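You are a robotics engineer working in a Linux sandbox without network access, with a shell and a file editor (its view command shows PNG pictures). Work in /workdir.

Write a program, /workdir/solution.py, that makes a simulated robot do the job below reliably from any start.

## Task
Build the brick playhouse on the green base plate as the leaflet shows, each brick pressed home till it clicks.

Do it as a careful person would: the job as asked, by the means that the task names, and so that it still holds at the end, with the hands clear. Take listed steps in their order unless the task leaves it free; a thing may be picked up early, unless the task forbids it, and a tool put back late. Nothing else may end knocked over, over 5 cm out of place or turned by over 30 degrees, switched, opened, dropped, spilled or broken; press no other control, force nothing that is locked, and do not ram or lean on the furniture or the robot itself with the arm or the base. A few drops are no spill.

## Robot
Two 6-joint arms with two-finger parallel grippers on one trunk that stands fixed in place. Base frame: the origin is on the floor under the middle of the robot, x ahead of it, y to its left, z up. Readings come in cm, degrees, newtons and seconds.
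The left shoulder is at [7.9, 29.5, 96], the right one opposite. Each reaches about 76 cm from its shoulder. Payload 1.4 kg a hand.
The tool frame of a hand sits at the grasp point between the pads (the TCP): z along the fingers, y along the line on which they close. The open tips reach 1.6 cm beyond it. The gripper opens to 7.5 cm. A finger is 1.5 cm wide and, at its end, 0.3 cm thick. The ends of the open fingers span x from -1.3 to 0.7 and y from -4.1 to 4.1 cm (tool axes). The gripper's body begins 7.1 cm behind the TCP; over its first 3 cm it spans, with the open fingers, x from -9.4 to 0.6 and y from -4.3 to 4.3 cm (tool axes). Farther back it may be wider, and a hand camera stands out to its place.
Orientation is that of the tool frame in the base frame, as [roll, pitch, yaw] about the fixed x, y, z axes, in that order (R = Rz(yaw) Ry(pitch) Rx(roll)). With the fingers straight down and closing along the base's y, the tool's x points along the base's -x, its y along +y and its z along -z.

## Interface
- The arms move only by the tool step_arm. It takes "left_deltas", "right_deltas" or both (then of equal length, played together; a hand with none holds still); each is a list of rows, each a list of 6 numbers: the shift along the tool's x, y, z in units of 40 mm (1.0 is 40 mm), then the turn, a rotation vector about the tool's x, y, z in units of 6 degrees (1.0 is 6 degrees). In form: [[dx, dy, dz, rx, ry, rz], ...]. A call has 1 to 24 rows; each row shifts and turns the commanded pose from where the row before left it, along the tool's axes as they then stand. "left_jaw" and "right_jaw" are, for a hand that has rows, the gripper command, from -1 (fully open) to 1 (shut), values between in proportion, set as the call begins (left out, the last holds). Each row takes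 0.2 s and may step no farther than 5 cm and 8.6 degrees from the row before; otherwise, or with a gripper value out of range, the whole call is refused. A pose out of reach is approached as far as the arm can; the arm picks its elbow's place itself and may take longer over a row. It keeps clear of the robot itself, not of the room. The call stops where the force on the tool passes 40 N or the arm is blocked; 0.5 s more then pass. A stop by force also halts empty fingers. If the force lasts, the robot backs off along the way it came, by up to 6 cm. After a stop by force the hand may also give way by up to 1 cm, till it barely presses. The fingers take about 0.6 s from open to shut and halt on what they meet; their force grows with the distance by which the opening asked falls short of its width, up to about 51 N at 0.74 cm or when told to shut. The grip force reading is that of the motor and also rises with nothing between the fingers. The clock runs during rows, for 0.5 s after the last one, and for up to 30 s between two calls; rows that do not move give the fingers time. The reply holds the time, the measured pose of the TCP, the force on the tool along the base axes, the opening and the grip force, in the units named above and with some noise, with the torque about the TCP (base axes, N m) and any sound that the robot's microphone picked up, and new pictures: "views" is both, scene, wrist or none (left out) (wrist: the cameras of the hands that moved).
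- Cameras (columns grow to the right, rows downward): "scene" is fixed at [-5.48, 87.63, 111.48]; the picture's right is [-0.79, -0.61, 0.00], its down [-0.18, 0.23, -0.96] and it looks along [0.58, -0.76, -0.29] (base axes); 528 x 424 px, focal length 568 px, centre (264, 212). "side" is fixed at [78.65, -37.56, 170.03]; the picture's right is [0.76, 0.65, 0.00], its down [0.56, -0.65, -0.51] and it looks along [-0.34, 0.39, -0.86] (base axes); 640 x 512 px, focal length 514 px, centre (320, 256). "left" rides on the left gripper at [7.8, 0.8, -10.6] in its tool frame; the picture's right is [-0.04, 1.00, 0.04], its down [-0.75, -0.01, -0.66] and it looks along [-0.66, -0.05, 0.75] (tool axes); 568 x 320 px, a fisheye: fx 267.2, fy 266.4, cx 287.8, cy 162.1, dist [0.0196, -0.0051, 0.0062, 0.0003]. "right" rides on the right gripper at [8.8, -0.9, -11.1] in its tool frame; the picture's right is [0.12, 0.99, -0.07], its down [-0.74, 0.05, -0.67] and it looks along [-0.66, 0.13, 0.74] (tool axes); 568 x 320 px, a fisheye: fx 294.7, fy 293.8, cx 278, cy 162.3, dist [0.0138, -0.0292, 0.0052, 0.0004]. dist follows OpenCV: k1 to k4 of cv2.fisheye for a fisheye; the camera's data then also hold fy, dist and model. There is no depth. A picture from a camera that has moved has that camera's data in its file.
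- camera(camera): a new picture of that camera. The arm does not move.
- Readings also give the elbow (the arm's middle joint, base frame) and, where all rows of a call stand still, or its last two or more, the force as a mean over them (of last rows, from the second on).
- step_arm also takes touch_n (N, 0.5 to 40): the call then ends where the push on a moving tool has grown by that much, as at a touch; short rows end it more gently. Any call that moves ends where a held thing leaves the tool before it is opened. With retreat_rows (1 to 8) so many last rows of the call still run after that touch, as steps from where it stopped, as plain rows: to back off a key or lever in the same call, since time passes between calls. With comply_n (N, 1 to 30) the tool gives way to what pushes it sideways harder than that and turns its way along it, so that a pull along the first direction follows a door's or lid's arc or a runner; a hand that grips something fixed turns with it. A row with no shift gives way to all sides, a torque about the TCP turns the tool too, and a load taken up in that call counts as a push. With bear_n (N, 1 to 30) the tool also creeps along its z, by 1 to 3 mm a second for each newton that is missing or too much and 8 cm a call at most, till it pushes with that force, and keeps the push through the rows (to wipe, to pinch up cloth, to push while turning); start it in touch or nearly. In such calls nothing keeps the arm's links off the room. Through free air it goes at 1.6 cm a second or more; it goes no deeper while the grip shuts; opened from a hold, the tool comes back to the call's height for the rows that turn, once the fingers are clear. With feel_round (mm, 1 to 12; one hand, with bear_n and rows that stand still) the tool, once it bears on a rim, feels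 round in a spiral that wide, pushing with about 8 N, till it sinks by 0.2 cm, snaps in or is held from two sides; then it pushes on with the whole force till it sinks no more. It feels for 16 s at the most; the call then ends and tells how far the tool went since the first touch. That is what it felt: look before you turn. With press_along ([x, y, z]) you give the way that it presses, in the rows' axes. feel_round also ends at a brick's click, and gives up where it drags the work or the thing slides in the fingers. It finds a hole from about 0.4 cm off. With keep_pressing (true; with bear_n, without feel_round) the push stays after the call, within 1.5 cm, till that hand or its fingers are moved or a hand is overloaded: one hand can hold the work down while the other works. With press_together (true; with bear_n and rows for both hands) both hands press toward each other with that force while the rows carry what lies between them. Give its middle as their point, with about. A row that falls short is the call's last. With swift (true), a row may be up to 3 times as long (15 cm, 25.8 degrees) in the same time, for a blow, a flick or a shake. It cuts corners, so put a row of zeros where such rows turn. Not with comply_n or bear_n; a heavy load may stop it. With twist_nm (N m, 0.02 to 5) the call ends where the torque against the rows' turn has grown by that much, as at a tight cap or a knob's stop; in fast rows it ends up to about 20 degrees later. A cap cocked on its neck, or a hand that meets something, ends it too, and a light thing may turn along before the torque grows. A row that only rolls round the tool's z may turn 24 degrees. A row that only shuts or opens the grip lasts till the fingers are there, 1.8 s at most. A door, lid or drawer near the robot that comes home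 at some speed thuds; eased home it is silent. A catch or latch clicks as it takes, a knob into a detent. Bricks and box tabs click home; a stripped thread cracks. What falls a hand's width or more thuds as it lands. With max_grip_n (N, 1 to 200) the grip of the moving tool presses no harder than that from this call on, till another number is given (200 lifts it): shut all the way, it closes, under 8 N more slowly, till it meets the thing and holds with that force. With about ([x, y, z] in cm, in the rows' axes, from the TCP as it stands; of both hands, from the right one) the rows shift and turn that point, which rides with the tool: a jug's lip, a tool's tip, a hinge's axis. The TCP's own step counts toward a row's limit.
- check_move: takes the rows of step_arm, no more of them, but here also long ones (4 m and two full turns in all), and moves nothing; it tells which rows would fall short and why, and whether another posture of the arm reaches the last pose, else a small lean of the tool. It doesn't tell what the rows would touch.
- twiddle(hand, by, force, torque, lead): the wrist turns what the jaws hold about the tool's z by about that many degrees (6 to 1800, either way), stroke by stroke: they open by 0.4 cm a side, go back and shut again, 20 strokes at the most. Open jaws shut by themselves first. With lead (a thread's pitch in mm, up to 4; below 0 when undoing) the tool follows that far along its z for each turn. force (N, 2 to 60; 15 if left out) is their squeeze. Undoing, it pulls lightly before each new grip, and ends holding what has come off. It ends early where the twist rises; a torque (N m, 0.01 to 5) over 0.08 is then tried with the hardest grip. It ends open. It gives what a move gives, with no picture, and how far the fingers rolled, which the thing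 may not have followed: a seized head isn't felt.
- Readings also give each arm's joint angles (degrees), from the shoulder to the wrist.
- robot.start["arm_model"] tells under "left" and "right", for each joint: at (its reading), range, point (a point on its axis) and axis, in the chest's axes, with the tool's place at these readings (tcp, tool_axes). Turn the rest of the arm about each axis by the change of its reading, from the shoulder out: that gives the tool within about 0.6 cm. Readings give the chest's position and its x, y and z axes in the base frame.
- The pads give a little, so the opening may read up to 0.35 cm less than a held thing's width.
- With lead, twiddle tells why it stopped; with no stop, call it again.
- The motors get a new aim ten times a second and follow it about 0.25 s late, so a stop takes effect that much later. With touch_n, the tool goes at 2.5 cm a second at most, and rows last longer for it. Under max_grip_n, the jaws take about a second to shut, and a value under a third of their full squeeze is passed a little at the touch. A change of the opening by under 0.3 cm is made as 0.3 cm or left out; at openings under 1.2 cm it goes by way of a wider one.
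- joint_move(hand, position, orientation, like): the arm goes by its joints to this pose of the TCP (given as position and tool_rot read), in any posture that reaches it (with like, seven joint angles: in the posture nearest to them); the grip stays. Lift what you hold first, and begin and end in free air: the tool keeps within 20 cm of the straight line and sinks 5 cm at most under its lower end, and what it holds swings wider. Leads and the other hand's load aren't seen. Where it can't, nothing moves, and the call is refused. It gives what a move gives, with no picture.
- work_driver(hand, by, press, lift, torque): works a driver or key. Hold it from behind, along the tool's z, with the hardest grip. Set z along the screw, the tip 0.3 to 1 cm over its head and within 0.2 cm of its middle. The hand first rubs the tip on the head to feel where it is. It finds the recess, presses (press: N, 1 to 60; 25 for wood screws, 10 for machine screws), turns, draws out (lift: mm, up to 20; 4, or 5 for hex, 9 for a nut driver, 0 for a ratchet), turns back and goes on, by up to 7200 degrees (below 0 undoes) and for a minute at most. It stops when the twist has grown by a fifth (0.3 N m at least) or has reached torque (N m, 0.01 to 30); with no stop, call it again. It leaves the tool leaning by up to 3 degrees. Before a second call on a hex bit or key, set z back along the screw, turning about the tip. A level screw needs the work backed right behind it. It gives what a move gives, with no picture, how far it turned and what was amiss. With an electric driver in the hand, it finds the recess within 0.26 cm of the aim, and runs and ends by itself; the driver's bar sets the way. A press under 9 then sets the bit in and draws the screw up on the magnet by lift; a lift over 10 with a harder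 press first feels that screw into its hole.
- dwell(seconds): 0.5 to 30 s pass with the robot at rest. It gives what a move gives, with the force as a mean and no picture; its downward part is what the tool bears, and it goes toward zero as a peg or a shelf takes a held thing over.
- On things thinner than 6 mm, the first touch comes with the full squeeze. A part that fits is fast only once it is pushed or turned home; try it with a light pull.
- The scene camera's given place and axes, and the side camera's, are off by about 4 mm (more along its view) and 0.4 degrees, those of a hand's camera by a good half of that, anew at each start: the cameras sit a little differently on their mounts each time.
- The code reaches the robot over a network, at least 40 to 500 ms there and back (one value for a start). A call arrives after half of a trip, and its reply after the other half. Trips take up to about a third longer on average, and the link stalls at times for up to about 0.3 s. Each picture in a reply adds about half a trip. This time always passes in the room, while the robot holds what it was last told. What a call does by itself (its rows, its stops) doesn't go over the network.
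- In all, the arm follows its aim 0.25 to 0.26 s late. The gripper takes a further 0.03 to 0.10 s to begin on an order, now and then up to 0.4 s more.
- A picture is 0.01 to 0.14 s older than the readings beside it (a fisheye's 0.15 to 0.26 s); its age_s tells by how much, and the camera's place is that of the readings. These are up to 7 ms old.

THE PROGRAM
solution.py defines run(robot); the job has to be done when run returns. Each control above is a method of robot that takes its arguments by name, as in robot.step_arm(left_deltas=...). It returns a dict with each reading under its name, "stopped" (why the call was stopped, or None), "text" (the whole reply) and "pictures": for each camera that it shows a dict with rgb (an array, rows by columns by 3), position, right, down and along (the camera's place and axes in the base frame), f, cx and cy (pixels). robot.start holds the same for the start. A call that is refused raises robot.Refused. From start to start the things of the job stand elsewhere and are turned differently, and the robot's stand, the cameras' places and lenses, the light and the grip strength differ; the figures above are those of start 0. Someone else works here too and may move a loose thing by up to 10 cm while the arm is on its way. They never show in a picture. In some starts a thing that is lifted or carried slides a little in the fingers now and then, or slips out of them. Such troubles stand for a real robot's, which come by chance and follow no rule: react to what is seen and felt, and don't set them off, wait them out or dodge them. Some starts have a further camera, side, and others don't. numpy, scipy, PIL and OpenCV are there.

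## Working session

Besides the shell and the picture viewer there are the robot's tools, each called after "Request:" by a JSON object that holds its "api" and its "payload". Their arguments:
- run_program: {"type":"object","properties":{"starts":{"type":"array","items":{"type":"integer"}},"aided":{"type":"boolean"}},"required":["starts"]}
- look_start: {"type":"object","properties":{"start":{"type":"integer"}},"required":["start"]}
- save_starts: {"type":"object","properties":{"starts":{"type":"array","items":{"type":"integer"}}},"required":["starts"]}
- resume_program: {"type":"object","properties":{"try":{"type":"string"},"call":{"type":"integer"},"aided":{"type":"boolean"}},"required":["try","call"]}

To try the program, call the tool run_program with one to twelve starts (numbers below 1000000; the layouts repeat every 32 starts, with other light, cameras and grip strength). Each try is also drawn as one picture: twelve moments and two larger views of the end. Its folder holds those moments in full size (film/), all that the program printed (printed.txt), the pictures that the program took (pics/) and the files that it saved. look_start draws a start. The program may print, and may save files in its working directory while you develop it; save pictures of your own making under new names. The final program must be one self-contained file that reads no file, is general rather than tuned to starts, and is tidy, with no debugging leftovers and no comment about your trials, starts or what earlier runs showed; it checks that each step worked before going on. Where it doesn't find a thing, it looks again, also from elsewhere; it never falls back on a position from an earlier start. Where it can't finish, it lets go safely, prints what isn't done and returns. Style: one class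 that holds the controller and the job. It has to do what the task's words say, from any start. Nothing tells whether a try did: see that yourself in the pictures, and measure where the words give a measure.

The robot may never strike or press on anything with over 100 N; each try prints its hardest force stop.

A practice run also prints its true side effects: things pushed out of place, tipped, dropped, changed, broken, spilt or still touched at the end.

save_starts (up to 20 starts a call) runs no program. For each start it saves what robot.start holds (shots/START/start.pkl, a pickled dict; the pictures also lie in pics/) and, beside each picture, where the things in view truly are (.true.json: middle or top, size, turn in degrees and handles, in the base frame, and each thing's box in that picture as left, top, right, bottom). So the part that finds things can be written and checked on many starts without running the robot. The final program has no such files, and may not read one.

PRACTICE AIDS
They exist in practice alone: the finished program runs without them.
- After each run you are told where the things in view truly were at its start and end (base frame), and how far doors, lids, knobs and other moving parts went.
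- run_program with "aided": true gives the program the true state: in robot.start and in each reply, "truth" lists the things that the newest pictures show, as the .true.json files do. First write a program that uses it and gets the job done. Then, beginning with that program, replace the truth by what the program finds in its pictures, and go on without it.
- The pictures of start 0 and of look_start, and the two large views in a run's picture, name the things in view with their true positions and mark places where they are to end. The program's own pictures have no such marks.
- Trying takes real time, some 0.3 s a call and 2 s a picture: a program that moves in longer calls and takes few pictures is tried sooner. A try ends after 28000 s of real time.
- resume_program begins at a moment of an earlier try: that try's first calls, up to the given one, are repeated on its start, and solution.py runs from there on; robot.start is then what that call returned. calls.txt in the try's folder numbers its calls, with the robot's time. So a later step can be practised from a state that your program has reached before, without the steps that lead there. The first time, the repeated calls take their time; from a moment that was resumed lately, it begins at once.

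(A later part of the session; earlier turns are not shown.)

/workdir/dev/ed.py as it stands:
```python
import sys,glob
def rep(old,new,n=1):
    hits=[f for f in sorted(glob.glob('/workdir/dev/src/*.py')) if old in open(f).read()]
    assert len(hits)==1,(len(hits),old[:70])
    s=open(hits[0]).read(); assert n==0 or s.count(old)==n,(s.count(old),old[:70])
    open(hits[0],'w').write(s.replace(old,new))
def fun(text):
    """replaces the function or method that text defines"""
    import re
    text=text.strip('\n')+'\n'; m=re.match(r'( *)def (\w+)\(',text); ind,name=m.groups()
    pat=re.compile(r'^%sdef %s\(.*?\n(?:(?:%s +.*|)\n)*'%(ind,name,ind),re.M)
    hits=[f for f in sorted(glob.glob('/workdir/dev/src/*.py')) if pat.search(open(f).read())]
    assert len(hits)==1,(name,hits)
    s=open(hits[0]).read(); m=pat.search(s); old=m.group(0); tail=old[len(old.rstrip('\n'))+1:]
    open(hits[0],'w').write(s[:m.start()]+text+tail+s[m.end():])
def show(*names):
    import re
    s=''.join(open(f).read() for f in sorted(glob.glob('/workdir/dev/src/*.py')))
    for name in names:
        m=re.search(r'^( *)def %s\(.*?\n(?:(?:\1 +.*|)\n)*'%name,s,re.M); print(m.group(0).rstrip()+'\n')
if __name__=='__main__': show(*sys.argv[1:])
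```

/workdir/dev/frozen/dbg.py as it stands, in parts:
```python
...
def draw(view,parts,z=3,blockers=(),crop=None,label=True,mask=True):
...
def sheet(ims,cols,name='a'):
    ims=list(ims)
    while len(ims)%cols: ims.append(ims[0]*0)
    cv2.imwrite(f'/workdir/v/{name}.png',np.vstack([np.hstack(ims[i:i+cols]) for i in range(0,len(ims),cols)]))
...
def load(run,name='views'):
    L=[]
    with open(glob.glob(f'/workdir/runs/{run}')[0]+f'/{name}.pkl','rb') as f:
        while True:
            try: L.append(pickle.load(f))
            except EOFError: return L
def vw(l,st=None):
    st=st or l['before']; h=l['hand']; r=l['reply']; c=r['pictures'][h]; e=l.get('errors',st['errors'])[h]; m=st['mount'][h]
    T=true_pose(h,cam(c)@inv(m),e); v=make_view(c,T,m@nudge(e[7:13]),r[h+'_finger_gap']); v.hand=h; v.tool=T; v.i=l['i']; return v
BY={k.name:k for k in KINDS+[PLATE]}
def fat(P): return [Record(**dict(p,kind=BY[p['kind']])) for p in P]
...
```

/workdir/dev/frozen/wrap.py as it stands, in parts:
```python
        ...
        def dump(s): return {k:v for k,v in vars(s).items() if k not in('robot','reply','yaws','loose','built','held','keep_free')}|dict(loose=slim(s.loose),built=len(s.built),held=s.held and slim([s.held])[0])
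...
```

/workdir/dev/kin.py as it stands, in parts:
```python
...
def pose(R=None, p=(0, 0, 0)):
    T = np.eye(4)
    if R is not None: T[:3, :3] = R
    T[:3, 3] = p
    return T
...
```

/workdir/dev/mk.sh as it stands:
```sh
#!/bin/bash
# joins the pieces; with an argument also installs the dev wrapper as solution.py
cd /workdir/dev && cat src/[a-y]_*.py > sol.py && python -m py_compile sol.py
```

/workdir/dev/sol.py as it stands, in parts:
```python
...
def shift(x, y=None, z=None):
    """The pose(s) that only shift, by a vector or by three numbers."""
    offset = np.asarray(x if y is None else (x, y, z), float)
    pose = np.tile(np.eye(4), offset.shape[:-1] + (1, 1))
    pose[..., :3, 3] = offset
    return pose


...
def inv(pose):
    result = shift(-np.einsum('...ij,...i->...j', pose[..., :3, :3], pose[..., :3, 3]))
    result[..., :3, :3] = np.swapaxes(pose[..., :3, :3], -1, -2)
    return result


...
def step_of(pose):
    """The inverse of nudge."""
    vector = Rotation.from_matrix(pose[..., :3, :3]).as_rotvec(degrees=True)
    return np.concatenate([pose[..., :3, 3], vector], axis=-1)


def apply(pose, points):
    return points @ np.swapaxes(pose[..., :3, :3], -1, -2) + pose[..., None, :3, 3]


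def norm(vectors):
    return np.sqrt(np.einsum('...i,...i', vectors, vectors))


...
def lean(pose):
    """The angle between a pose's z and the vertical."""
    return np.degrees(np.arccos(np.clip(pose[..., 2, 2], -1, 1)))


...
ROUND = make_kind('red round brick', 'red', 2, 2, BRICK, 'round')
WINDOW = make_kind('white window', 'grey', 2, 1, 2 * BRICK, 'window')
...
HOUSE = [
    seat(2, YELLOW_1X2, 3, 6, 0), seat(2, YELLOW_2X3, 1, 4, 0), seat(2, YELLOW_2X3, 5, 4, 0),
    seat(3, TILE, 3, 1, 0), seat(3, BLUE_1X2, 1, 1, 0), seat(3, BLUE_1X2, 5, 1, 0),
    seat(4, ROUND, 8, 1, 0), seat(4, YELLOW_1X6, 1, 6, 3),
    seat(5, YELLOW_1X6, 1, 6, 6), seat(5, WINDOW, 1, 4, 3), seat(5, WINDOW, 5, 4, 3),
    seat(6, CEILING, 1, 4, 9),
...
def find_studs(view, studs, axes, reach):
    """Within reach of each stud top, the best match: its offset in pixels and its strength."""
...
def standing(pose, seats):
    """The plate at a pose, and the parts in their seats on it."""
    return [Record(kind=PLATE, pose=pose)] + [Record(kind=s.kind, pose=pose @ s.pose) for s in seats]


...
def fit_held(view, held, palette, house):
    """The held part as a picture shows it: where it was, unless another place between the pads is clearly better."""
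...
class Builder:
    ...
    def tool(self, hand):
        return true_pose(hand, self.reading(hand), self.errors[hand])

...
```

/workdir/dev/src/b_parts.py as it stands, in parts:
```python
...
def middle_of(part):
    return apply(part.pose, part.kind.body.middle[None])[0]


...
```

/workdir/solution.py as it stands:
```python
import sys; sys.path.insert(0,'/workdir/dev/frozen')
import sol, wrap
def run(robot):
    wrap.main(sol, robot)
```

```bash
cd /workdir/dev && grep -n -A8 '=== 10 ' ../runs/025_start136/log.txt | cut -c1-170; python ed.py fit_held between_pads fitted; cat > /tmp/t3.py <<'E'
import sys; sys.path.insert(0,'/workdir/dev')
from dbg import *
ims=[]
for r,i in (('025_start130',111),('025_start136',116)):
    L=load(r); l=L[i]; v=vw(l)
    ims.append(draw(v,[],3,crop=(210,30,120,200),mask=False))
    for st in (l['before'],L[i+1]['before']):
        P=[Record(kind=BY[st['held']['kind']],pose=v.tool@st['held']['pose'])]
        ims.append(draw(v,P,3,crop=(210,30,120,200),mask=False))
sheet(ims,3)
E
python /tmp/t3.py
```

```text
180:[427|114] === 10 white window t 878.3 cpu 69 min 22.4
181-[427|114] pick white window [40.97 10.39 77.82] lean 0 sc 0.83
182-[432|115]   grip left sc 0.88 slant 11 miss [ 0.16 -0.    0.13] {'right': 0.39, 'left': -0.22}
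183-[435|116]   held sc 0.75 [ 0.12 -0.2   0.45  0.01 17.3  -0.02] gap 1.47
184-[438|117]   held sc 0.75 [-0.    0.    0.01  0.   -0.02 -0.01] gap 1.47
185-[438|117]   seat [-0.21 -0.3   2.39] aside [-0.71 -0.22] rot [0.7 0.4 0.4] Fz 0.1
186-[441|118]   held sc 0.75 [-0.01  0.01 -0.    0.   -0.03 -0.01] gap 1.47
187-[441|118]   seat [0.1  0.23 0.23] aside [0.4 0.1] rot [ 0.1  0.2 -0.5] Fz 2.8
188-[442|119]   held sc 0.75 [-0.   -0.   -0.01  0.   -0.02 -0.01] gap 1.47
def fit_held(view, held, palette, house):
    """The held part as a picture shows it: where it was, unless another place between the pads is clearly better."""
    view = Record(**{**vars(view), 'open': past_hand(view, held.width + 0.7)})
    evidence = colours_in(view, palette)[held.kind.colour] * view.open
    for part in house[1:]:
        evidence[silhouette(view, part) & (evidence > 0) & (part.kind.colour == held.kind.colour)] = 0
    spin = 8 if held.kind.shape == 'round' else 0.05

    def fit_from(pose, doubt, handicap):
        part = fitted(view, held.kind, view.tool @ pose, view.tool, (doubt, 0.2, doubt, 0.05, 12 * doubt ** 1.5, spin),
                      evidence, house[1:], 1 + (doubt > 0.2)) or Record(score=0, pose=view.tool @ pose)
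        return Record(score=part.score - handicap, pose=inv(view.tool) @ part.pose)

    found = [fit_from(held.pose, held.doubt, 0), fit_from(held.pose, 0.5, 0.025)]
    if max(part.score for part in found) < held.score - 0.05:
        found += [fit_from(shift(x, 0, z + 1) @ turn(Y, pitch) @ up(-1) @ held.pose, 0.5, 0.11)
                  for x, z, pitch in grid((-0.7, 0, 0.7), (-0.3, 0.4), (-16, 0, 16))]
    return max(found, key=lambda part: part.score)

def between_pads(kind, pose):
    """A part's pose in the tool frame once the pads have turned it square to themselves and centred it."""
    closing = pose[1, :3]
    face = np.eye(3)[np.abs(closing).argmax()] * closing
    if kind.shape == 'round' and not face[2]:
        face = closing * (1, 1, 0)
    axis, middle = np.cross(pose[:3, :3] @ unit(face), Y), apply(pose, kind.hull.middle[None])[0]
    return shift(middle * (1, 0, 1)) @ turn(unit(axis), np.degrees(np.arcsin(norm(axis)))) @ shift(-middle) @ pose

def fitted(view, kind, pose, axes, spread, evidence, blockers, rounds=2):
    """A part fitted from a pose that is in doubt by spread along and about the axes, with its score."""
    starts, found = [(pose, evidence, 0.45)], []
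    if not len(kind.studs):
        # The sides of a tile may look like the mat, which makes its top pass for the whole of it.
        to_eye = unit(view.pose[:3, 3] - pose[:3, 3])
        starts += [(shift(step * to_eye * (1, 1, 0)) @ pose, None, 0.2) for step in (0, 0.3, 0.6)]
    for start, cue, reach in starts:
        part, moved = Record(kind=kind, pose=start), np.zeros(6)
        for window in (reach, 0.2)[:rounds]:
            result = fit(view, [part], shift(middle_of(part) - axes[:3, 3]) @ axes, spread, blockers, window, cue)
            if result is None:
                break
            part.pose, moved = result.motion @ part.pose, moved + result.step
        else:
            part.score = judge(view, part, result, evidence) - 0.004 * norm(moved[2:5] / spread[2:5]) ** 2
            found.append(part)
    return max(found, key=lambda part: part.score, default=None)
```

View /workdir/v/a.png

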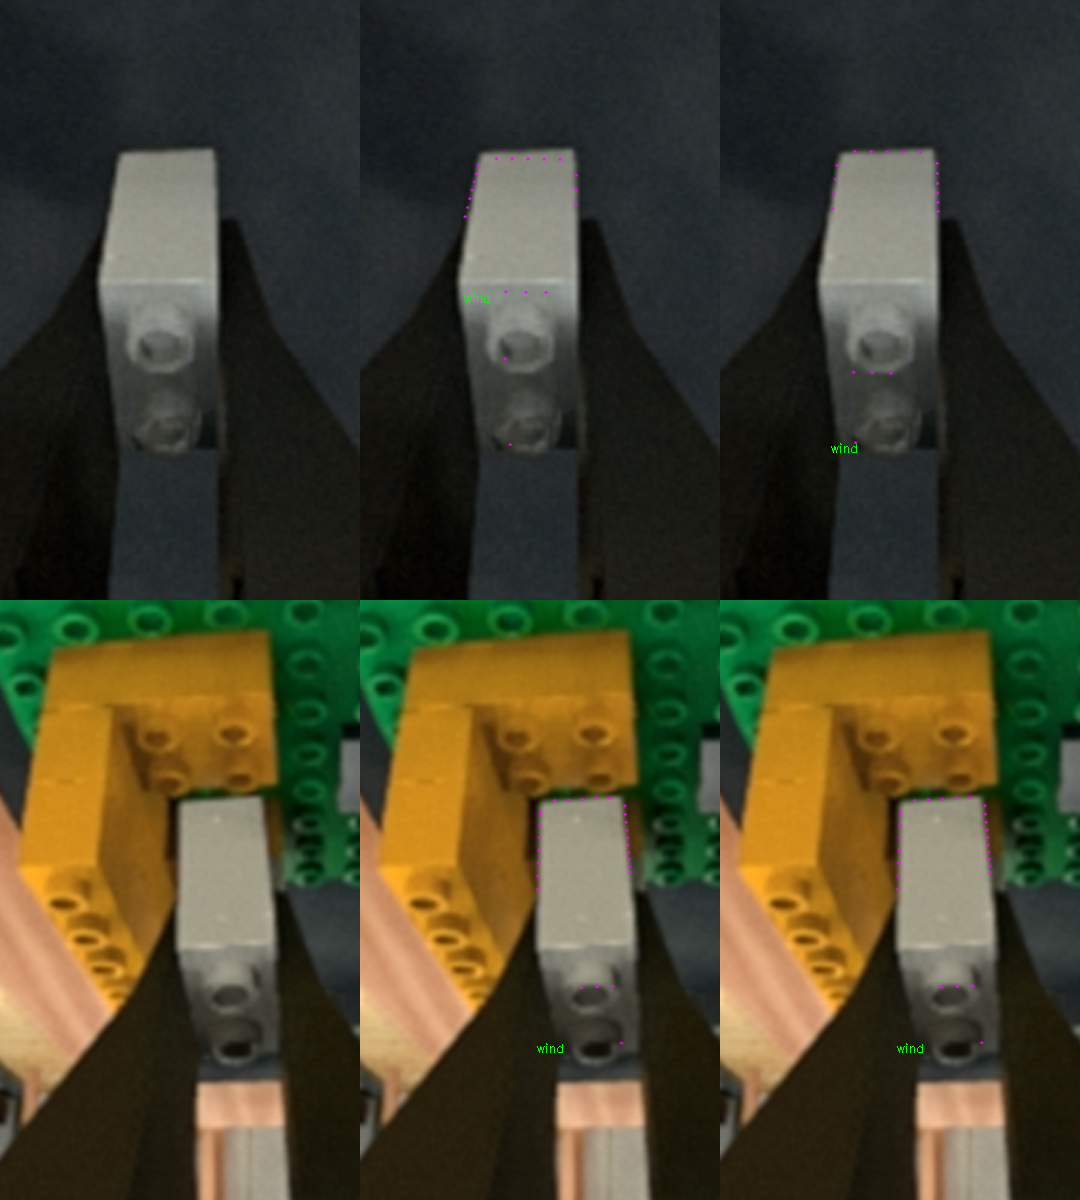

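```bash
cd /workdir/dev && cat src/c_vision.py; python ed.py judge
```

```text
# ---------------------------------------------------------------- pictures

def make_view(lens, tool, mount, gap):
    """A picture of a hand's camera, which sits at mount in the tool frame."""
    rgb = lens['rgb'].astype(np.float32)
    smooth = cv2.GaussianBlur(rgb, (0, 0), 0.9) + 12
    light = smooth.sum(axis=2)
    view = Record(lens=lens, tool=tool, pose=tool @ mount, rgb=cv2.GaussianBlur(rgb, (0, 0), 0.6),
                  shade=np.log(rgb.sum(axis=2) + 30), light=light, tint=smooth / light[..., None])
    view.open = past_hand(view, gap)
    return view


def past_hand(view, gap):
    """The pixels that show neither the robot, with its fingers that far apart, nor the lens's dim rim."""
    shapes = finger_shapes(gap) + [PALM]
    hand = paint(view, [apply(view.tool, np.vstack([s, (s + s[:, None]).reshape(-1, 3) / 2])) for s in shapes])
    rows, columns = np.indices(hand.shape)
    hand |= np.hypot(columns - view.lens['cx'], rows - view.lens['cy']) > 1.05 * view.lens['f']
    below = on_level(view, np.dstack([columns, rows]).reshape(-1, 2), BEAM.corners[:, 2].min() - 4)
    hand |= behind(BEAM, below, view.pose[:3, 3], 0).reshape(hand.shape)
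    return ndimage.binary_erosion(~hand, iterations=3)


def bend(lens, angle):
    return angle * np.polyval([*lens['dist'][::-1], 1], angle ** 2)


def project(view, points):
    lens, local = view.lens, (points - view.pose[:3, 3]) @ view.pose[:3, :3]
    off_axis = np.hypot(local[..., 0], local[..., 1]) + 1e-9
    scale = bend(lens, np.minimum(np.arctan2(off_axis, local[..., 2]), 1.45)) / off_axis
    return local[..., :2] * scale[..., None] * (lens['f'], lens['fy']) + (lens['cx'], lens['cy'])


def rays(view, pixels):
    lens, angles = view.lens, np.linspace(0, 1.45, 100)
    flat = (np.asarray(pixels, float) - (lens['cx'], lens['cy'])) / (lens['f'], lens['fy'])
    angle = np.interp(norm(flat), bend(lens, angles), angles)[..., None]
    return np.concatenate([unit(flat) * np.sin(angle), np.cos(angle)], axis=-1) @ view.pose[:3, :3].T


def on_level(view, pixels, height):
    """Where the rays through pixels meet a level plane."""
    ray, eye = rays(view, pixels), view.pose[:3, 3]
    return eye + ray * (height - eye[2]) / np.minimum(ray[..., 2:], -0.02)


def pixels_per_cm(view, points):
    return view.lens['f'] / norm(points - view.pose[:3, 3])


def sample(image, pixels):
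    """An image's values between its pixels, and zero outside it."""
    if not pixels.size:
        return np.zeros(pixels.shape[:-1] + image.shape[2:], np.float32)
    places = pixels.reshape(-1, pixels.shape[-2], 2).astype(np.float32)
    values = cv2.remap(image, places, None, cv2.INTER_LINEAR)
    return values.reshape(pixels.shape[:-1] + image.shape[2:])


def fill(mask, pixels):
    cv2.fillConvexPoly(mask, cv2.convexHull(np.rint(pixels * 8).astype(np.int32)), 1, shift=3)
    return mask


def paint(view, shapes):
    """The pixels that convex shapes cover."""
    mask = np.zeros(view.light.shape, np.uint8)
    for corners in shapes:
        fill(mask, project(view, corners))
    return mask > 0


def silhouette(view, part):
    return paint(view, [apply(part.pose, part.kind.body.corners), *apply(part.pose, part.kind.stud_shapes)])


def in_sight(view, points, blockers, margin=0.1):
    """Which points are in the picture, hidden neither by the hand nor by the blockers."""
    eye, seen = view.pose[:3, 3], sample(view.open.view(np.uint8), project(view, points)) > 0
    if seen.any():
        centre = points.mean(axis=0)
        spread = norm(points - centre).max()
        for part in blockers:
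            if norm(np.cross(middle_of(part) - eye, unit(centre - eye))) < spread + part.kind.hull.radius:
                local = apply(inv(part.pose), np.vstack([points, eye]))
                seen &= ~behind(part.kind.hull, local[:-1], local[-1], margin)
    return seen


# ---------------------------------------------------------------- fitting parts to a picture

def visible_features(view, part, blockers):
    """A part's edge points with their directions and which of them outline it, and its stud tops."""
    kind, eye = part.kind, (inv(part.pose) @ view.pose)[:3, 3]
    points, along, first, second = np.moveaxis(kind.edges, 1, 0)
    to_eye = unit(eye - points)
    least, most = np.sort([(first * to_eye).sum(axis=1), (second * to_eye).sum(axis=1)], axis=0)
    outline = (least <= 0) & (most > 0)
    keep = outline | (least > 0.15) & ((first * second).sum(axis=1) < 0.9)
    along = along * np.sign((np.cross(along, first + second) * to_eye).sum(axis=1, keepdims=True))
    studs = kind.studs[unit(eye - kind.studs)[:, 2] > 0.35]
    if len(kind.studs) and eye[2] > kind.size[2]:
        for height in kind.size[2] + STUD_HEIGHT * np.array([0.4, 1]):
            passing = points + to_eye * (height - points[:, 2:]) / to_eye[:, 2:]
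            keep &= norm((passing[:, None] - kind.studs)[..., :2]).min(axis=1) > STUD_RADIUS + 0.08
    points, along, studs = apply(part.pose, points[keep]), along[keep] @ part.pose[:3, :3].T, apply(part.pose, studs)
    seen, studs_seen = np.split(in_sight(view, np.vstack([points, studs]), blockers), [len(points)])
    return points[seen], along[seen], outline[keep][seen], studs[studs_seen]


def peak_shift(before, at, after):
    """Where a parabola through three values has its top."""
    return np.clip((after - before) / (2 * np.maximum(2 * at - before - after, 1e-6)), -1, 1)


def find_edges(view, points, along, outline, evidence, reach):
    """Across each edge point, the best change of colour: its direction, distance in pixels and strength.

    On an outline, a change is preferred that has the part's colour on its inner side only.
    """
    pixels = project(view, points)
    tangent = unit(project(view, points + 0.05 * along) - pixels)
    outward = tangent[:, ::-1] * (1, -1)
    steps = np.arange(-np.ceil(2 * reach) - 4, np.ceil(2 * reach) + 5) / 2
    lines = pixels[:, None] + steps[:, None] * outward[:, None]
    colours = sum(sample(view.rgb, lines[:, 2:-2] + aside * tangent[:, None]) for aside in (-1, 0, 1)) / 3
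    change = norm(colours[:, 2:] - colours[:, :-2])
    before, at, after = change[:, :-2], change[:, 1:-1], change[:, 2:]
    strength = at / (at + 2 + 0.035 * norm(colours[:, 2:-2])) * ((at >= before) & (at >= after))
    liking = strength ** 3 * np.exp(-0.5 * (steps[4:-4] / reach) ** 2)
    if evidence is not None:
        own = sample(evidence, lines)
        ending = (own[:, :-8] - own[:, 8:]) / 2
        liking *= np.where(outline[:, None], 3 ** ending, 3 ** -np.abs(ending))
    best = np.arange(len(at)), liking.argmax(axis=1)
    distance = steps[4:-4][best[1]] + peak_shift(before[best], at[best], after[best]) / 2
    return outward, distance, strength[best]


STUD_CELL = 0.08


def stud_pattern():
    """A hollow stud from above: a light ring round a dark hole."""
    radius = np.hypot(*np.mgrid[-6:7, -6:7]) * STUD_CELL
    light, dark = np.exp(-((radius - 0.37) / 0.07) ** 2), 1 / (1 + np.exp((radius - 0.25) / 0.03))
    return (light / light.sum() - dark / dark.sum()).astype(np.float32)


STUD_PATTERN = stud_pattern()


def find_studs(view, studs, axes, reach):
    """Within reach of each stud top, the best match: its offset in pixels and its strength."""
    if not len(studs):
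        return np.zeros((0, 2)), np.zeros(0)
    cells = int(np.ceil(reach / STUD_CELL))
    offsets = np.moveaxis(np.mgrid[-cells - 7:cells + 8, -cells - 7:cells + 8], 0, -1) * STUD_CELL
    patches = sample(view.shade, project(view, studs[:, None, None] + offsets @ axes))
    match = cv2.filter2D(np.vstack(patches), -1, STUD_PATTERN).reshape(patches.shape)
    index = np.arange(len(studs))
    u, v = np.add(np.divmod(match[:, 7:-7, 7:-7].reshape(len(studs), -1).argmax(axis=1), 2 * cells + 1), 7)
    at = match[index, u, v]
    before = np.stack([match[index, u - 1, v], match[index, u, v - 1]], axis=1)
    after = np.stack([match[index, u + 1, v], match[index, u, v + 1]], axis=1)
    found = studs + (offsets[u, v] + STUD_CELL * peak_shift(before, at[:, None], after)) @ axes
    strength = np.maximum(at, 0) * (at >= np.maximum(before, after).max(axis=1))
    return project(view, found) - project(view, studs), strength / (strength + 0.07)


def fit(view, parts, frame, spread, blockers, reach, evidence=None):
    """Moves parts as one body till their edges and studs lie on those of the picture.

    spread tells how far the six numbers of that motion, in frame, are in doubt. Gives the motion
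    and how well outlines, inner edges and studs agree afterwards, or None if too little is in sight.
    """
    features = [visible_features(view, part, [p for p in (*parts, *blockers) if p is not part])
                for part in parts]
    points, along, outline, studs = (np.concatenate(column) for column in zip(*features))
    if len(points) + len(studs) < 10:
        return None
    model, count = np.vstack([points, studs]), len(points)
    scale, step = np.median(pixels_per_cm(view, model)), np.zeros(6)
    prior = np.diag(1 / np.square(spread))
    for window in np.geomspace(max(reach * scale, 2.5), 1.5, 4 + int(2 * reach)):
        motions = frame @ nudge(step + 0.01 * np.eye(7, 6)) @ inv(frame)
        moved = apply(motions, model)
        pixels = project(view, moved)
        slopes = np.moveaxis(pixels[:6] - pixels[6], 0, -1) / 0.01
        normal, distance, edge_strength = find_edges(view, moved[6, :count], along @ motions[6, :3, :3].T,
                                                     outline, evidence, window)
        offset, stud_strength = find_studs(view, moved[6, count:], (motions[6] @ parts[0].pose)[:3, :2].T,
                                           np.clip(window / scale, 0.15, 0.55))
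        trust = np.where(outline, 1, 0.5 if window < 2 else 0.15) * edge_strength ** 2
        trust = np.concatenate([trust, np.repeat(stud_strength ** 2, 2) * (4 if window / scale < 0.6 else 0)])
        matrix = np.vstack([np.einsum('ni,nij->nj', normal, slopes[:count]), slopes[count:].reshape(-1, 6)])
        wanted = np.concatenate([distance, offset.ravel()]) + matrix @ step
        for tolerance in (window, window / 2, window / 4, window / 4):
            weighted = matrix.T * trust / (1 + ((wanted - matrix @ step) / tolerance) ** 2) / 0.5 ** 2
            step = np.linalg.solve(weighted @ matrix + prior, weighted @ wanted)
    misses = wanted - matrix @ step
    edges = edge_strength * np.exp(-0.5 * (misses[:count] / 0.7) ** 2)
    return Record(motion=frame @ nudge(step) @ inv(frame), step=step, outline=edges[outline], inner=edges[~outline],
                  studs=stud_strength * np.exp(-0.5 * (norm(misses[count:].reshape(-1, 2)) / 0.9) ** 2))
def judge(view, part, result, evidence):
    """How well a fitted part explains the picture: about 0.8 where it is right."""
    inside = silhouette(view, part).view(np.uint8)
    width = 2 * int(0.2 * pixels_per_cm(view, middle_of(part))) + 7
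    around = cv2.dilate(inside, np.ones((width, width))) > cv2.dilate(inside, np.ones((5, 5)))
    own = evidence[inside > 0]
    filled, spilt = (own > 0).sum() / ((own != 0).sum() + 1), (evidence[around] > 0).sum() / (around.sum() + 1)
    studs = (result.studs.sum() + 0.3) / (len(result.studs) + 0.5)
    share = 0.4 if len(part.kind.studs) else 1
    edges = (result.outline.sum() + share * result.inner.sum()) / (len(result.outline) + share * len(result.inner) + 1)
    return 0.6 * edges + 0.22 * filled - 0.3 * spilt + 0.25 * studs
```

```bash
cd /workdir/dev && cat theld.py | head -50; cat > /tmp/t4.py <<'E'
import sys; sys.path.insert(0,'/workdir/dev')
from dbg import *
ims=[]
J=sol.judge; log=[]
def judge(view,part,result,evidence):
    s=J(view,part,result,evidence); log.append((s,Record(**vars(part)),result,view,evidence)); return s
sol.judge=judge
for r,i in (('025_start130',111),('025_start136',115)):
    L=load(r); l=L[i]; v=vw(l); st=l['before']; h=fat([st['held']])[0]; log.clear()
    f=fit_held(v,h,st['palette'][v.hand],standing(l['plate'],HOUSE[:st['built']]))
    best=max(log,key=lambda t:t[0])
    for s,p,res,view,ev in (log[0],log[1],best):
        print('%.2f'%s,step_of(inv(h.pose)@inv(v.tool)@p.pose),'outl %d %.2f inner %d %.2f'%(len(res.outline),res.outline.mean(),len(res.inner),res.inner.mean()),res.studs)
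        ims.append(draw(view,[p],2.5,crop=(210,50,110,160),mask=True))
    ims.append(cv2.resize(np.dstack([(ev[50:210,210:320]*100+128).astype('u1')]*3),None,fx=2.5,fy=2.5,interpolation=0))
sheet(ims,4)
E
python /tmp/t4.py
```

```text
from dbg import *
import collections
S=collections.defaultdict(list)
for d in sorted(glob.glob('/workdir/runs/'+sys.argv[1])):
    r=d.split('/')[-1]; L=load(r); prev=None
    for l in L:
        st=l['before']; h=st['held']; first=h and not prev; prev=h
        if not first or h['hand']!=l['hand']: continue
        held=fat([h])[0]; v=vw(l); H=standing(l['plate'],HOUSE[:st['built']])
        calls=[]; f0=sol.fitted
        def spy(*a):
            p=f0(*a); calls.append(p); return p
        sol.fitted=spy; f=fit_held(v,held,st['palette'][l['hand']],H); sol.fitted=f0
        mv=lambda P:step_of(inv(shift(middle_of(held)))@P@inv(held.pose)@shift(middle_of(held)))[[0,2,4]]
        m=mv(f.pose); S[held.kind.name].append([f.score,*m])
        if f.score<.66 or norm(m[:2])>.35 or abs(m[2])>2: print(r,l['i'],held.kind.name[-9:],'w',held.width,'sl %d'%(180-lean(held.pose)),'first %.2f'%(calls[0].score if calls[0] else 0),calls[0] and calls[0].terms,'best %.2f'%f.score,m)
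for k,a in S.items(): a=np.array(a); print(k,len(a),np.percentile(a[:,0],[0,25,75]),np.median(a[:,1:],axis=0),np.percentile(np.abs(a[:,1:]),80,axis=0))
0.50 [-0.1   0.05 -0.13 -0.01  0.05  0.01] outl 37 0.53 inner 4 0.08 [0. 0.]
0.51 [-0.04  0.05 -0.28 -0.01  0.9   0.02] outl 41 0.53 inner 5 0.27 [0. 0.]
0.66 [-0.5   0.03 -0.29 -0.01 26.37  0.02] outl 39 0.60 inner 5 0.36 []
0.52 [ 0.19 -0.14 -0.19 -0.01 -0.74  0.  ] outl 40 0.56 inner 5 0.23 [0.   0.17]
0.54 [ 0.23 -0.14 -0.21 -0.02 -1.03  0.01] outl 37 0.59 inner 4 0.27 [0.   0.14]
0.70 [-0.2  -0.18 -0.33 -0.01 19.96  0.01] outl 37 0.69 inner 4 0.05 []
```

View /workdir/v/a.png

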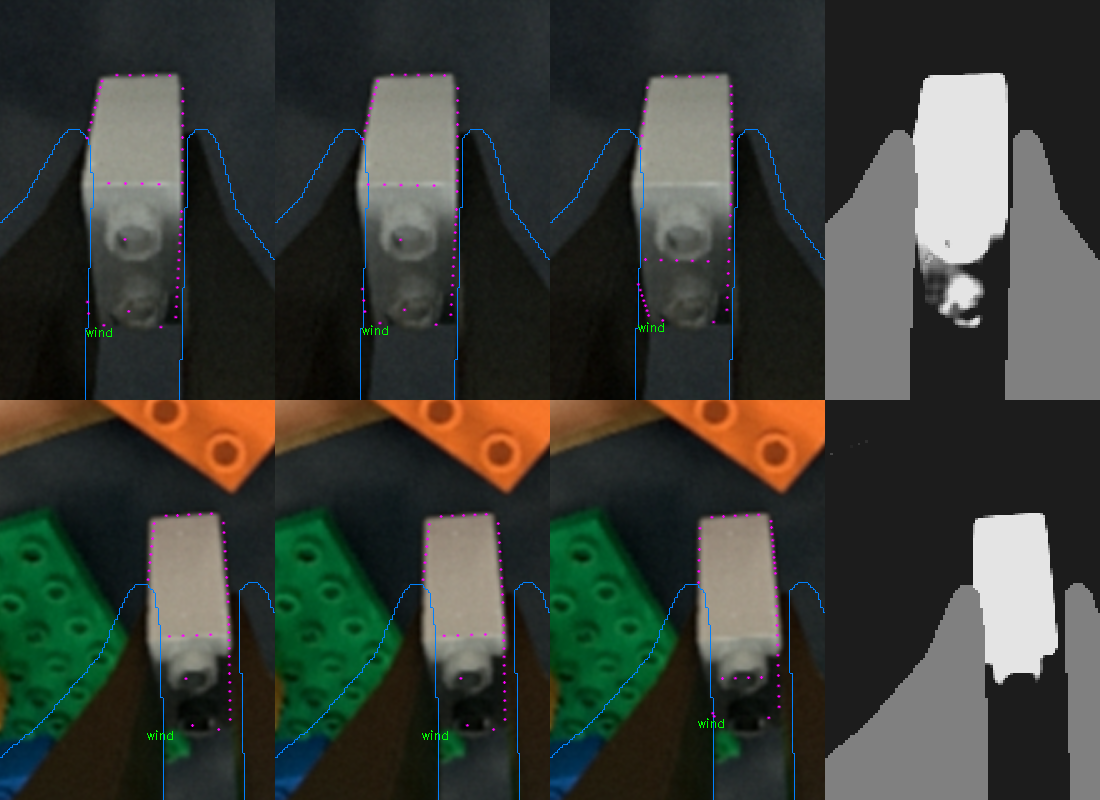

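```bash
cd /workdir/dev && cat > /tmp/t5.py <<'E'
import sys; sys.path.insert(0,'/workdir/dev')
from dbg import *
out=[]
for d in sorted(glob.glob('/workdir/runs/02[345]_*')):
    r=d.split('/')[-1]
    try: L=load(r)
    except Exception: continue
    prev=None
    for l,n in zip(L,L[1:]):
        st=l['before']; h=st['held']; first=h and not prev; prev=h
        if not first or h['hand']!=l['hand'] or not n['before']['held']: continue
        l['after']=n['before']['held']; l['run']=r; out.append(l)
pickle.dump(out,open('/tmp/held.pkl','wb')); print(len(out))
for l in out:
    h=fat([l['after']])[0]
    if h.kind is not WINDOW: continue
    v=vw(l); P=v.tool@h.pose; S=apply(P,h.kind.studs); S=S[np.argsort(norm(S-v.pose[:3,3]))]
    o,s=find_studs(v,S,P[:3,:2].T,.3)
    print(l['run'][-3:],l['i'],l['hand'][0],'w',h.width,'sl %d'%(180-lean(h.pose)),o.ravel().round(1),s,'mount err',l['errors'][l['hand']][7:13])
E
python /tmp/t5.py
```

```text
444
101 87 r w 3.2 sl 0 [ 0.9 -0.3 -0.4 -0.2] [0.75 0.77] mount err [ 0.19 -0.04 -0.12  0.09  0.38  0.2 ]
101 102 l w 3.2 sl 0 [-0.4  0.   0.  -0. ] [0.83 0.8 ] mount err [-0.09  0.01  0.02  0.07 -0.5  -0.24]
102 18 r w 3.2 sl 0 [ 0.2 -0.1 -0.5 -0.1] [0.82 0.85] mount err [-0.13  0.04 -0.13 -0.14 -0.01  0.07]
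102 132 r w 3.2 sl 0 [ 1.2  0.1 -0.2 -0.3] [0.87 0.78] mount err [-0.19  0.07 -0.07 -0.11 -0.07  0.08]
102 137 l w 3.2 sl 23 [-0.  -0.2  0.1  0. ] [0.89 0.93] mount err [-0.05  0.1   0.08 -0.15 -0.09 -0.04]
102 140 r w 3.2 sl 0 [-0.  -0.  -0.9  0.2] [0.93 0.9 ] mount err [-0.19  0.07 -0.07 -0.11 -0.08  0.07]
113 21 l w 3.2 sl 0 [ 0.2  0.1  1.3 -0. ] [0.86 0.81] mount err [-0.09  0.06  0.01 -0.04 -0.06  0.02]
119 108 r w 3.2 sl 0 [ 0.  -0.1 -0.6 -0.1] [0.75 0.72] mount err [ 0.08 -0.    0.05 -0.06  0.25  0.1 ]
119 113 l w 1.6 sl 11 [ 0.7 -0.1  0.  -0. ] [0.75 0.29] mount err [-0.12  0.14  0.13 -0.22 -0.05  0.03]
119 117 r w 3.2 sl 0 [-0.1 -0.7 -2.1  0. ] [0.77 0.82] mount err [ 0.08  0.01  0.06 -0.08  0.25  0.1 ]
125 28 l w 1.6 sl 0 [4.3 0.4 3.9 1.6] [0.77 0.74] mount err [ 0.03 -0.1  -0.24 -0.24 -0.01 -0.03]
125 108 l w 3.2 sl 10 [ 1.2 -0.2  1.7 -0.1] [0.85 0.77] mount err [ 0.03 -0.06 -0.24 -0.18  0.04  0.01]
125 119 l w 1.6 sl 1 [ 0.7 -0.   6.1  1.7] [0.8  0.66] mount err [ 0.01 -0.06 -0.24 -0.16  0.06  0.04]
t99 98 r w 1.6 sl 0 [0.2 0.1 0.2 0.1] [0.83 0.8 ] mount err [ 0.19 -0.17 -0.41  0.09  0.38  0.13]
t99 112 l w 3.2 sl 10 [-0.4  0.   0.4  0.3] [0.85 0.84] mount err [ 0.09 -0.09 -0.32 -0.46  0.06  0.02]
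t99 115 l w 3.2 sl 11 [-1.7 -0.1  0.2 -0.1] [0.88 0.93] mount err [ 0.09 -0.09 -0.32 -0.46  0.06  0.02]
128 114 l w 3.2 sl 0 [-0.7 -0.   0.1 -0. ] [0.84 0.81] mount err [-0.22  0.22  0.05 -0.1   0.09  0.22]
128 119 l w 1.6 sl 0 [ 0.3 -0.1  8.7  1. ] [0.84 0.  ] mount err [-0.21  0.22  0.04 -0.09  0.05  0.19]
129 90 l w 3.2 sl 10 [-1.2 -0.1 -0.3 -0.3] [0.78 0.82] mount err [-0.19 -0.13 -0.35 -0.04 -0.13  0.  ]
129 97 l w 3.2 sl 0 [-0.3  0.1 -0.1 -0.3] [0.83 0.86] mount err [-0.2  -0.14 -0.36 -0.06 -0.12  0.02]
130 111 l w 1.6 sl 26 [-2.7  0.6 -5.8 -1.7] [0.04 0.58] mount err [ 0.07  0.04  0.06 -0.09  0.15  0.07]
130 135 r w 3.2 sl 0 [ 1.1 -0.1  0.1 -0.9] [0.74 0.74] mount err [-0.01  0.04 -0.15  0.2   0.07  0.04]
130 150 l w 3.2 sl 0 [-1.7  0.7  0.1  0.2] [0.87 0.78] mount err [ 0.07  0.03  0.06 -0.12  0.16  0.09]
132 105 l w 1.6 sl 2 [-2.1 -0.1  1.9  0.1] [0.81 0.82] mount err [-0.14  0.15  0.07 -0.04  0.23  0.25]
132 111 l w 3.2 sl 0 [-0.6  0.1  0.  -0.3] [0.88 0.81] mount err [-0.14  0.15  0.06 -0.05  0.24  0.25]
135 108 r w 3.2 sl 0 [ 0.4 -0.2 -1.   0.5] [0.75 0.77] mount err [-0.04 -0.2  -0.4  -0.1   0.04  0.06]
135 126 l w 3.2 sl 11 [-0.1 -0.2  1.2 -0. ] [0.85 0.83] mount err [ 0.33  0.2   0.15 -0.06  0.36  0.06]
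136 108 l w 3.2 sl 23 [ 0.1  0.1  0.4 -0.1] [0.87 0.82] mount err [-0.03 -0.26 -0.28  0.01 -0.08 -0.02]
136 115 l w 1.6 sl 28 [-0.8  1.7  1.1  0.4] [0.8  0.89] mount err [-0.04 -0.27 -0.26 -0.01 -0.09 -0.02]
136 139 l w 3.2 sl 11 [-3.  -0.1  2.1  0. ] [0.82 0.86] mount err [-0.04 -0.29 -0.21 -0.   -0.09 -0.03]
145 24 l w 3.2 sl 0 [ 0.4 -0.5  1.   0. ] [0.88 0.83] mount err [-0.17  0.07 -0.11  0.04 -0.12  0.04]
145 114 l w 1.6 sl 0 [ 1.4 -0.1  1.   1.1] [0.87 0.85] mount err [-0.19  0.2  -0.33  0.03  0.    0.13]
145 120 l w 3.2 sl 79 [ 0.7  0.1 -0.3  0. ] [0.88 0.89] mount err [-0.18  0.2  -0.3   0.02  0.01  0.14]
145 123 l w 3.2 sl 56 [ 2.5 -0.1  7.7 -0.7] [0.43 0.  ] mount err [-0.18  0.2  -0.3   0.02  0.01  0.14]
145 126 l w 1.6 sl 11 [ 0.1 -0.1  8.6  0.2] [0.77 0.  ] mount err [-0.18  0.2  -0.3   0.02  0.01  0.14]
146 17 l w 1.6 sl 0 [ 0.6 -0.1 -5.6 -1.3] [0.85 0.67] mount err [-0.04 -0.03 -0.11 -0.17 -0.05 -0.01]
146 87 l w 3.2 sl 0 [-0.8  0.1  0.1 -0.3] [0.67 0.74] mount err [-0.13  0.05 -0.   -0.09  0.    0.08]
146 92 l w 3.2 sl 0 [-0.2  0.2  1.6 -0.1] [0.81 0.76] mount err [-0.14  0.05  0.   -0.09  0.01  0.09]
150 18 l w 1.6 sl 0 [-0.  -0.1 -1.   0.2] [0.82 0.87] mount err [-0.03 -0.12 -0.34 -0.09  0.04  0.1 ]
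150 101 l w 3.2 sl 23 [-0.6  0.2  0.2 -0.2] [0.85 0.81] mount err [ 0.05  0.   -0.35 -0.08  0.   -0.  ]
150 106 l w 3.2 sl 11 [-0.8 -0.2 -0.1 -0.1] [0.82 0.87] mount err [ 0.04  0.   -0.41 -0.1   0.01  0.01]
154 98 r w 3.2 sl 2 [ 0.7  0.  -0.1  0.1] [0.8  0.87] mount err [ 0.    0.16  0.11 -0.07  0.33  0.26]
154 103 l w 3.2 sl 0 [ 0.1 -0.3  0.2  0. ] [0.79 0.77] mount err [ 0.13 -0.06 -0.16 -0.23  0.05 -0.05]
156 89 l w 3.2 sl 11 [ 0.4  0.   0.7 -0.2] [0.94 0.86] mount err [-0.13 -0.16 -0.4  -0.21 -0.03  0.05]
156 99 r w 3.2 sl 45 [ 3.3 -0.2 -3.7 -0.8] [0. 0.] mount err [-0.07 -0.12 -0.3   0.17  0.24  0.18]
156 103 r w 3.2 sl 23 [ 0.4 -0.2  0.7  0.1] [0.84 0.93] mount err [-0.07 -0.12 -0.3   0.17  0.24  0.18]
156 119 l w 1.6 sl 11 [-0.1 -0.2  0.4  1. ] [0.91 0.77] mount err [-0.14 -0.14 -0.42 -0.23 -0.01  0.08]
```

```bash
cd /workdir/dev && cat > theld.py <<'E'
from dbg import *
import collections, multiprocessing
cv2.setNumThreads(1)
D=pickle.load(open('/tmp/held.pkl','rb'))
def one(n):
    l=D[n]; st=l['before']; held=fat([st['held']])[0]; v=vw(l); H=standing(l['plate'],HOUSE[:st['built']])
    calls=[]; f0=sol.fitted
    def spy(*a):
        p=f0(*a); calls.append(p); return p
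    sol.fitted=spy; f=fit_held(v,held,st['palette'][l['hand']],H); sol.fitted=f0
    m=step_of(inv(shift(middle_of(held)))@f.pose@inv(held.pose)@shift(middle_of(held)))
    return held.kind.name,f.score,m,'%s:%d %s w %.1f sl %d first %.2f best %.2f'%(l['run'],l['i'],held.kind.name[-9:],held.width,180-lean(held.pose),calls[0].score if calls[0] else 0,f.score)
if __name__=='__main__':
    S=collections.defaultdict(list)
    for k,s,m,t in multiprocessing.Pool(4).map(one,range(len(D))):
        S[k].append([s,*m])
        if s<.55 or norm(m[[0,2]])>.55 or abs(m[4])>3: print(t,m.round(1))
    for k,a in S.items(): a=np.array(a); print(k[-12:],len(a),np.percentile(a[:,0],[0,25,75]),np.percentile(np.abs(a[:,1:]),80,axis=0))
E
nproc; OMP_NUM_THREADS=1 OPENBLAS_NUM_THREADS=1 python theld.py
```

```text
2
024_start101:142 nge slope w 4.8 sl 11 first 0.62 best 0.73 [-0.   0.1  0.2  0.   4.5 -0. ]
024_start102:92 grey tile w 3.2 sl 0 first 0.50 best 0.50 [-0.2 -0.2  0.1  0.  -0.2 -0. ]
024_start102:172 nge slope w 4.8 sl 11 first 0.55 best 0.55 [-0.  -0.2  0.1  0.   0.1 -0. ]
024_start102:185 nge slope w 4.8 sl 0 first 0.70 best 0.72 [-0.1 -0.2  0.1 -0.   5.   0. ]
024_start113:71 1x2 brick w 1.6 sl 45 first 0.73 best 0.74 [ 0.  -0.1  0.3 -0.   8.3  0. ]
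024_start125:28 te window w 1.6 sl 0 first 0.41 best 0.41 [-0.   0.1 -0.1  0.  -0.5 -0. ]
024_start125:100 1x6 brick w 1.6 sl 43 first 0.59 best 0.61 [ 0.7  0.1  0.7  0.  13.5  0. ]
025_start130:111 te window w 1.6 sl 0 first 0.49 best 0.52 [-0.4  0.   0.5  0.  26.4 -0. ]
025_start132:105 te window w 1.6 sl 0 first 0.50 best 0.52 [ 0.2 -0.  -0.5 -0.  -2.5  0. ]
025_start135:63 grey tile w 3.2 sl 11 first 0.56 best 0.64 [-0.1  0.6 -0.6 -0.  -1.   0. ]
025_start136:36 1x2 brick w 1.6 sl 0 first 0.54 best 0.54 [ 0.1  0.   0.1  0.  -0.4  0. ]
025_start136:115 te window w 1.6 sl 11 first 0.51 best 0.58 [-0.4 -0.2  0.6  0.  17.6 -0. ]
025_start150:190 nge slope w 4.8 sl 11 first 0.48 best 0.48 [-0.   0.4 -0.   0.   0.1 -0. ]
025_start154:90 1x6 brick w 1.6 sl 46 first 0.52 best 0.71 [-0.6  0.1  0.7  0.   2.3 -0. ]
025_start154:98 te window w 3.2 sl 0 first 0.62 best 0.64 [ 0.1  0.1  0.1  0.   3.1 -0. ]
025_start156:57 1x2 brick w 1.6 sl 45 first 0.55 best 0.64 [-0.6 -0.2  0.9  0.   5.5  0. ]
025_start156:99 te window w 3.2 sl 45 first 0.50 best 0.50 [ 0.1  0.  -0.  -0.   0.4  0. ]
ow 1x2 brick 24 [0.54 0.63 0.75] [0.13 0.17 0.13 0.   0.87 0.01]
ow 2x3 brick 70 [0.63 0.75 0.81] [0.11 0.18 0.08 0.01 0.39 0.01]
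grey tile 31 [0.5  0.64 0.72] [0.18 0.2  0.11 0.   0.4  0.  ]
ue 1x2 brick 50 [0.59 0.69 0.75] [0.14 0.18 0.16 0.01 1.29 0.01]
 round brick 28 [0.62 0.69 0.77] [0.11 0.19 0.11 0.01 0.7  0.8 ]
ow 1x6 brick 45 [0.55 0.71 0.78] [0.14 0.2  0.08 0.01 0.48 0.05]
white window 47 [0.41 0.67 0.82] [0.11 0.19 0.14 0.01 0.66 0.01]
te 3x6 plate 25 [0.75 0.83 0.89] [0.13 0.17 0.06 0.01 0.33 0.08]
orange slope 102 [0.48 0.75 0.82] [0.13 0.18 0.11 0.01 0.6  0.01]
ey 2x2 brick 22 [0.58 0.64 0.72] [0.15 0.23 0.08 0.   0.31 0.01]
```

```bash
cd /workdir/dev && cat ed.py | head -40; python - <<'E'
from ed import *
rep("""norm(misses[count:].reshape(-1, 2)) / 0.9) ** 2))""","""norm(misses[count:].reshape(-1, 2)) / max(0.9, scale / 16)) ** 2))""")
rep("""    spin = 8 if held.kind.shape == 'round' else 0.05
""","""    wobble = 1.5 if held.kind is WINDOW and held.width < 2 else 0.05     # a fingertip may sink into the opening
    spin = 8 if held.kind is ROUND else wobble
""")
rep("(doubt, 0.2, doubt, 0.05, 12 * doubt ** 1.5, spin)","(doubt, 0.2, doubt, wobble, 12 * doubt ** 1.5, spin)")
E
sh mk.sh; OMP_NUM_THREADS=1 OPENBLAS_NUM_THREADS=1 python theld.py
```

```text
import sys,glob
def rep(old,new,n=1):
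    hits=[f for f in sorted(glob.glob('/workdir/dev/src/*.py')) if old in open(f).read()]
    assert len(hits)==1,(len(hits),old[:70])
    s=open(hits[0]).read(); assert n==0 or s.count(old)==n,(s.count(old),old[:70])
    open(hits[0],'w').write(s.replace(old,new))
def fun(text):
    """replaces the function or method that text defines"""
    import re
    text=text.strip('\n')+'\n'; m=re.match(r'( *)def (\w+)\(',text); ind,name=m.groups()
    pat=re.compile(r'^%sdef %s\(.*?\n(?:(?:%s +.*|)\n)*'%(ind,name,ind),re.M)
    hits=[f for f in sorted(glob.glob('/workdir/dev/src/*.py')) if pat.search(open(f).read())]
    assert len(hits)==1,(name,hits)
    s=open(hits[0]).read(); m=pat.search(s); old=m.group(0); tail=old[len(old.rstrip('\n'))+1:]
    open(hits[0],'w').write(s[:m.start()]+text+tail+s[m.end():])
def show(*names):
    import re
    s=''.join(open(f).read() for f in sorted(glob.glob('/workdir/dev/src/*.py')))
    for name in names:
        m=re.search(r'^( *)def %s\(.*?\n(?:(?:\1 +.*|)\n)*'%name,s,re.M); print(m.group(0).rstrip()+'\n')
if __name__=='__main__': show(*sys.argv[1:])
024_start101:142 nge slope w 4.8 sl 11 first 0.65 best 0.75 [-0.   0.1  0.2  0.   4.5 -0. ]
024_start102:92 grey tile w 3.2 sl 0 first 0.50 best 0.50 [-0.2 -0.2  0.1  0.  -0.2 -0. ]
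024_start102:185 nge slope w 4.8 sl 0 first 0.73 best 0.75 [-0.1 -0.2  0.1 -0.   5.   0. ]
024_start113:71 1x2 brick w 1.6 sl 45 first 0.73 best 0.74 [ 0.  -0.1  0.3 -0.   8.3  0. ]
024_start125:100 1x6 brick w 1.6 sl 43 first 0.59 best 0.61 [ 0.7  0.1  0.7  0.  13.5  0. ]
025_start135:63 grey tile w 3.2 sl 11 first 0.56 best 0.64 [-0.1  0.6 -0.6 -0.  -1.   0. ]
025_start150:190 nge slope w 4.8 sl 11 first 0.50 best 0.50 [-0.   0.4 -0.   0.   0.1 -0. ]
025_start154:90 1x6 brick w 1.6 sl 46 first 0.52 best 0.71 [-0.6  0.1  0.7  0.   2.3 -0. ]
025_start154:98 te window w 3.2 sl 0 first 0.63 best 0.65 [ 0.1  0.1  0.1  0.   3.1 -0. ]
025_start156:57 1x2 brick w 1.6 sl 45 first 0.55 best 0.64 [-0.6 -0.2  0.9  0.   5.5  0. ]
025_start156:99 te window w 3.2 sl 45 first 0.50 best 0.50 [ 0.1  0.  -0.  -0.   0.4  0. ]
ow 1x2 brick 24 [0.56 0.63 0.76] [0.13 0.17 0.13 0.   0.64 0.01]
ow 2x3 brick 70 [0.64 0.76 0.82] [0.11 0.18 0.08 0.01 0.39 0.01]
grey tile 31 [0.5  0.64 0.72] [0.18 0.2  0.11 0.   0.4  0.  ]
ue 1x2 brick 50 [0.6  0.7  0.76] [0.13 0.18 0.16 0.01 0.69 0.01]
 round brick 28 [0.65 0.71 0.77] [0.11 0.19 0.11 0.01 0.7  0.8 ]
ow 1x6 brick 45 [0.58 0.72 0.79] [0.14 0.2  0.08 0.01 0.44 0.05]
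white window 47 [0.5  0.72 0.83] [0.09 0.17 0.14 0.54 0.57 0.36]
te 3x6 plate 25 [0.75 0.83 0.9 ] [0.13 0.17 0.06 0.01 0.33 0.08]
orange slope 102 [0.5  0.75 0.82] [0.13 0.18 0.11 0.01 0.6  0.01]
ey 2x2 brick 22 [0.59 0.66 0.73] [0.15 0.23 0.08 0.   0.31 0.01]
```

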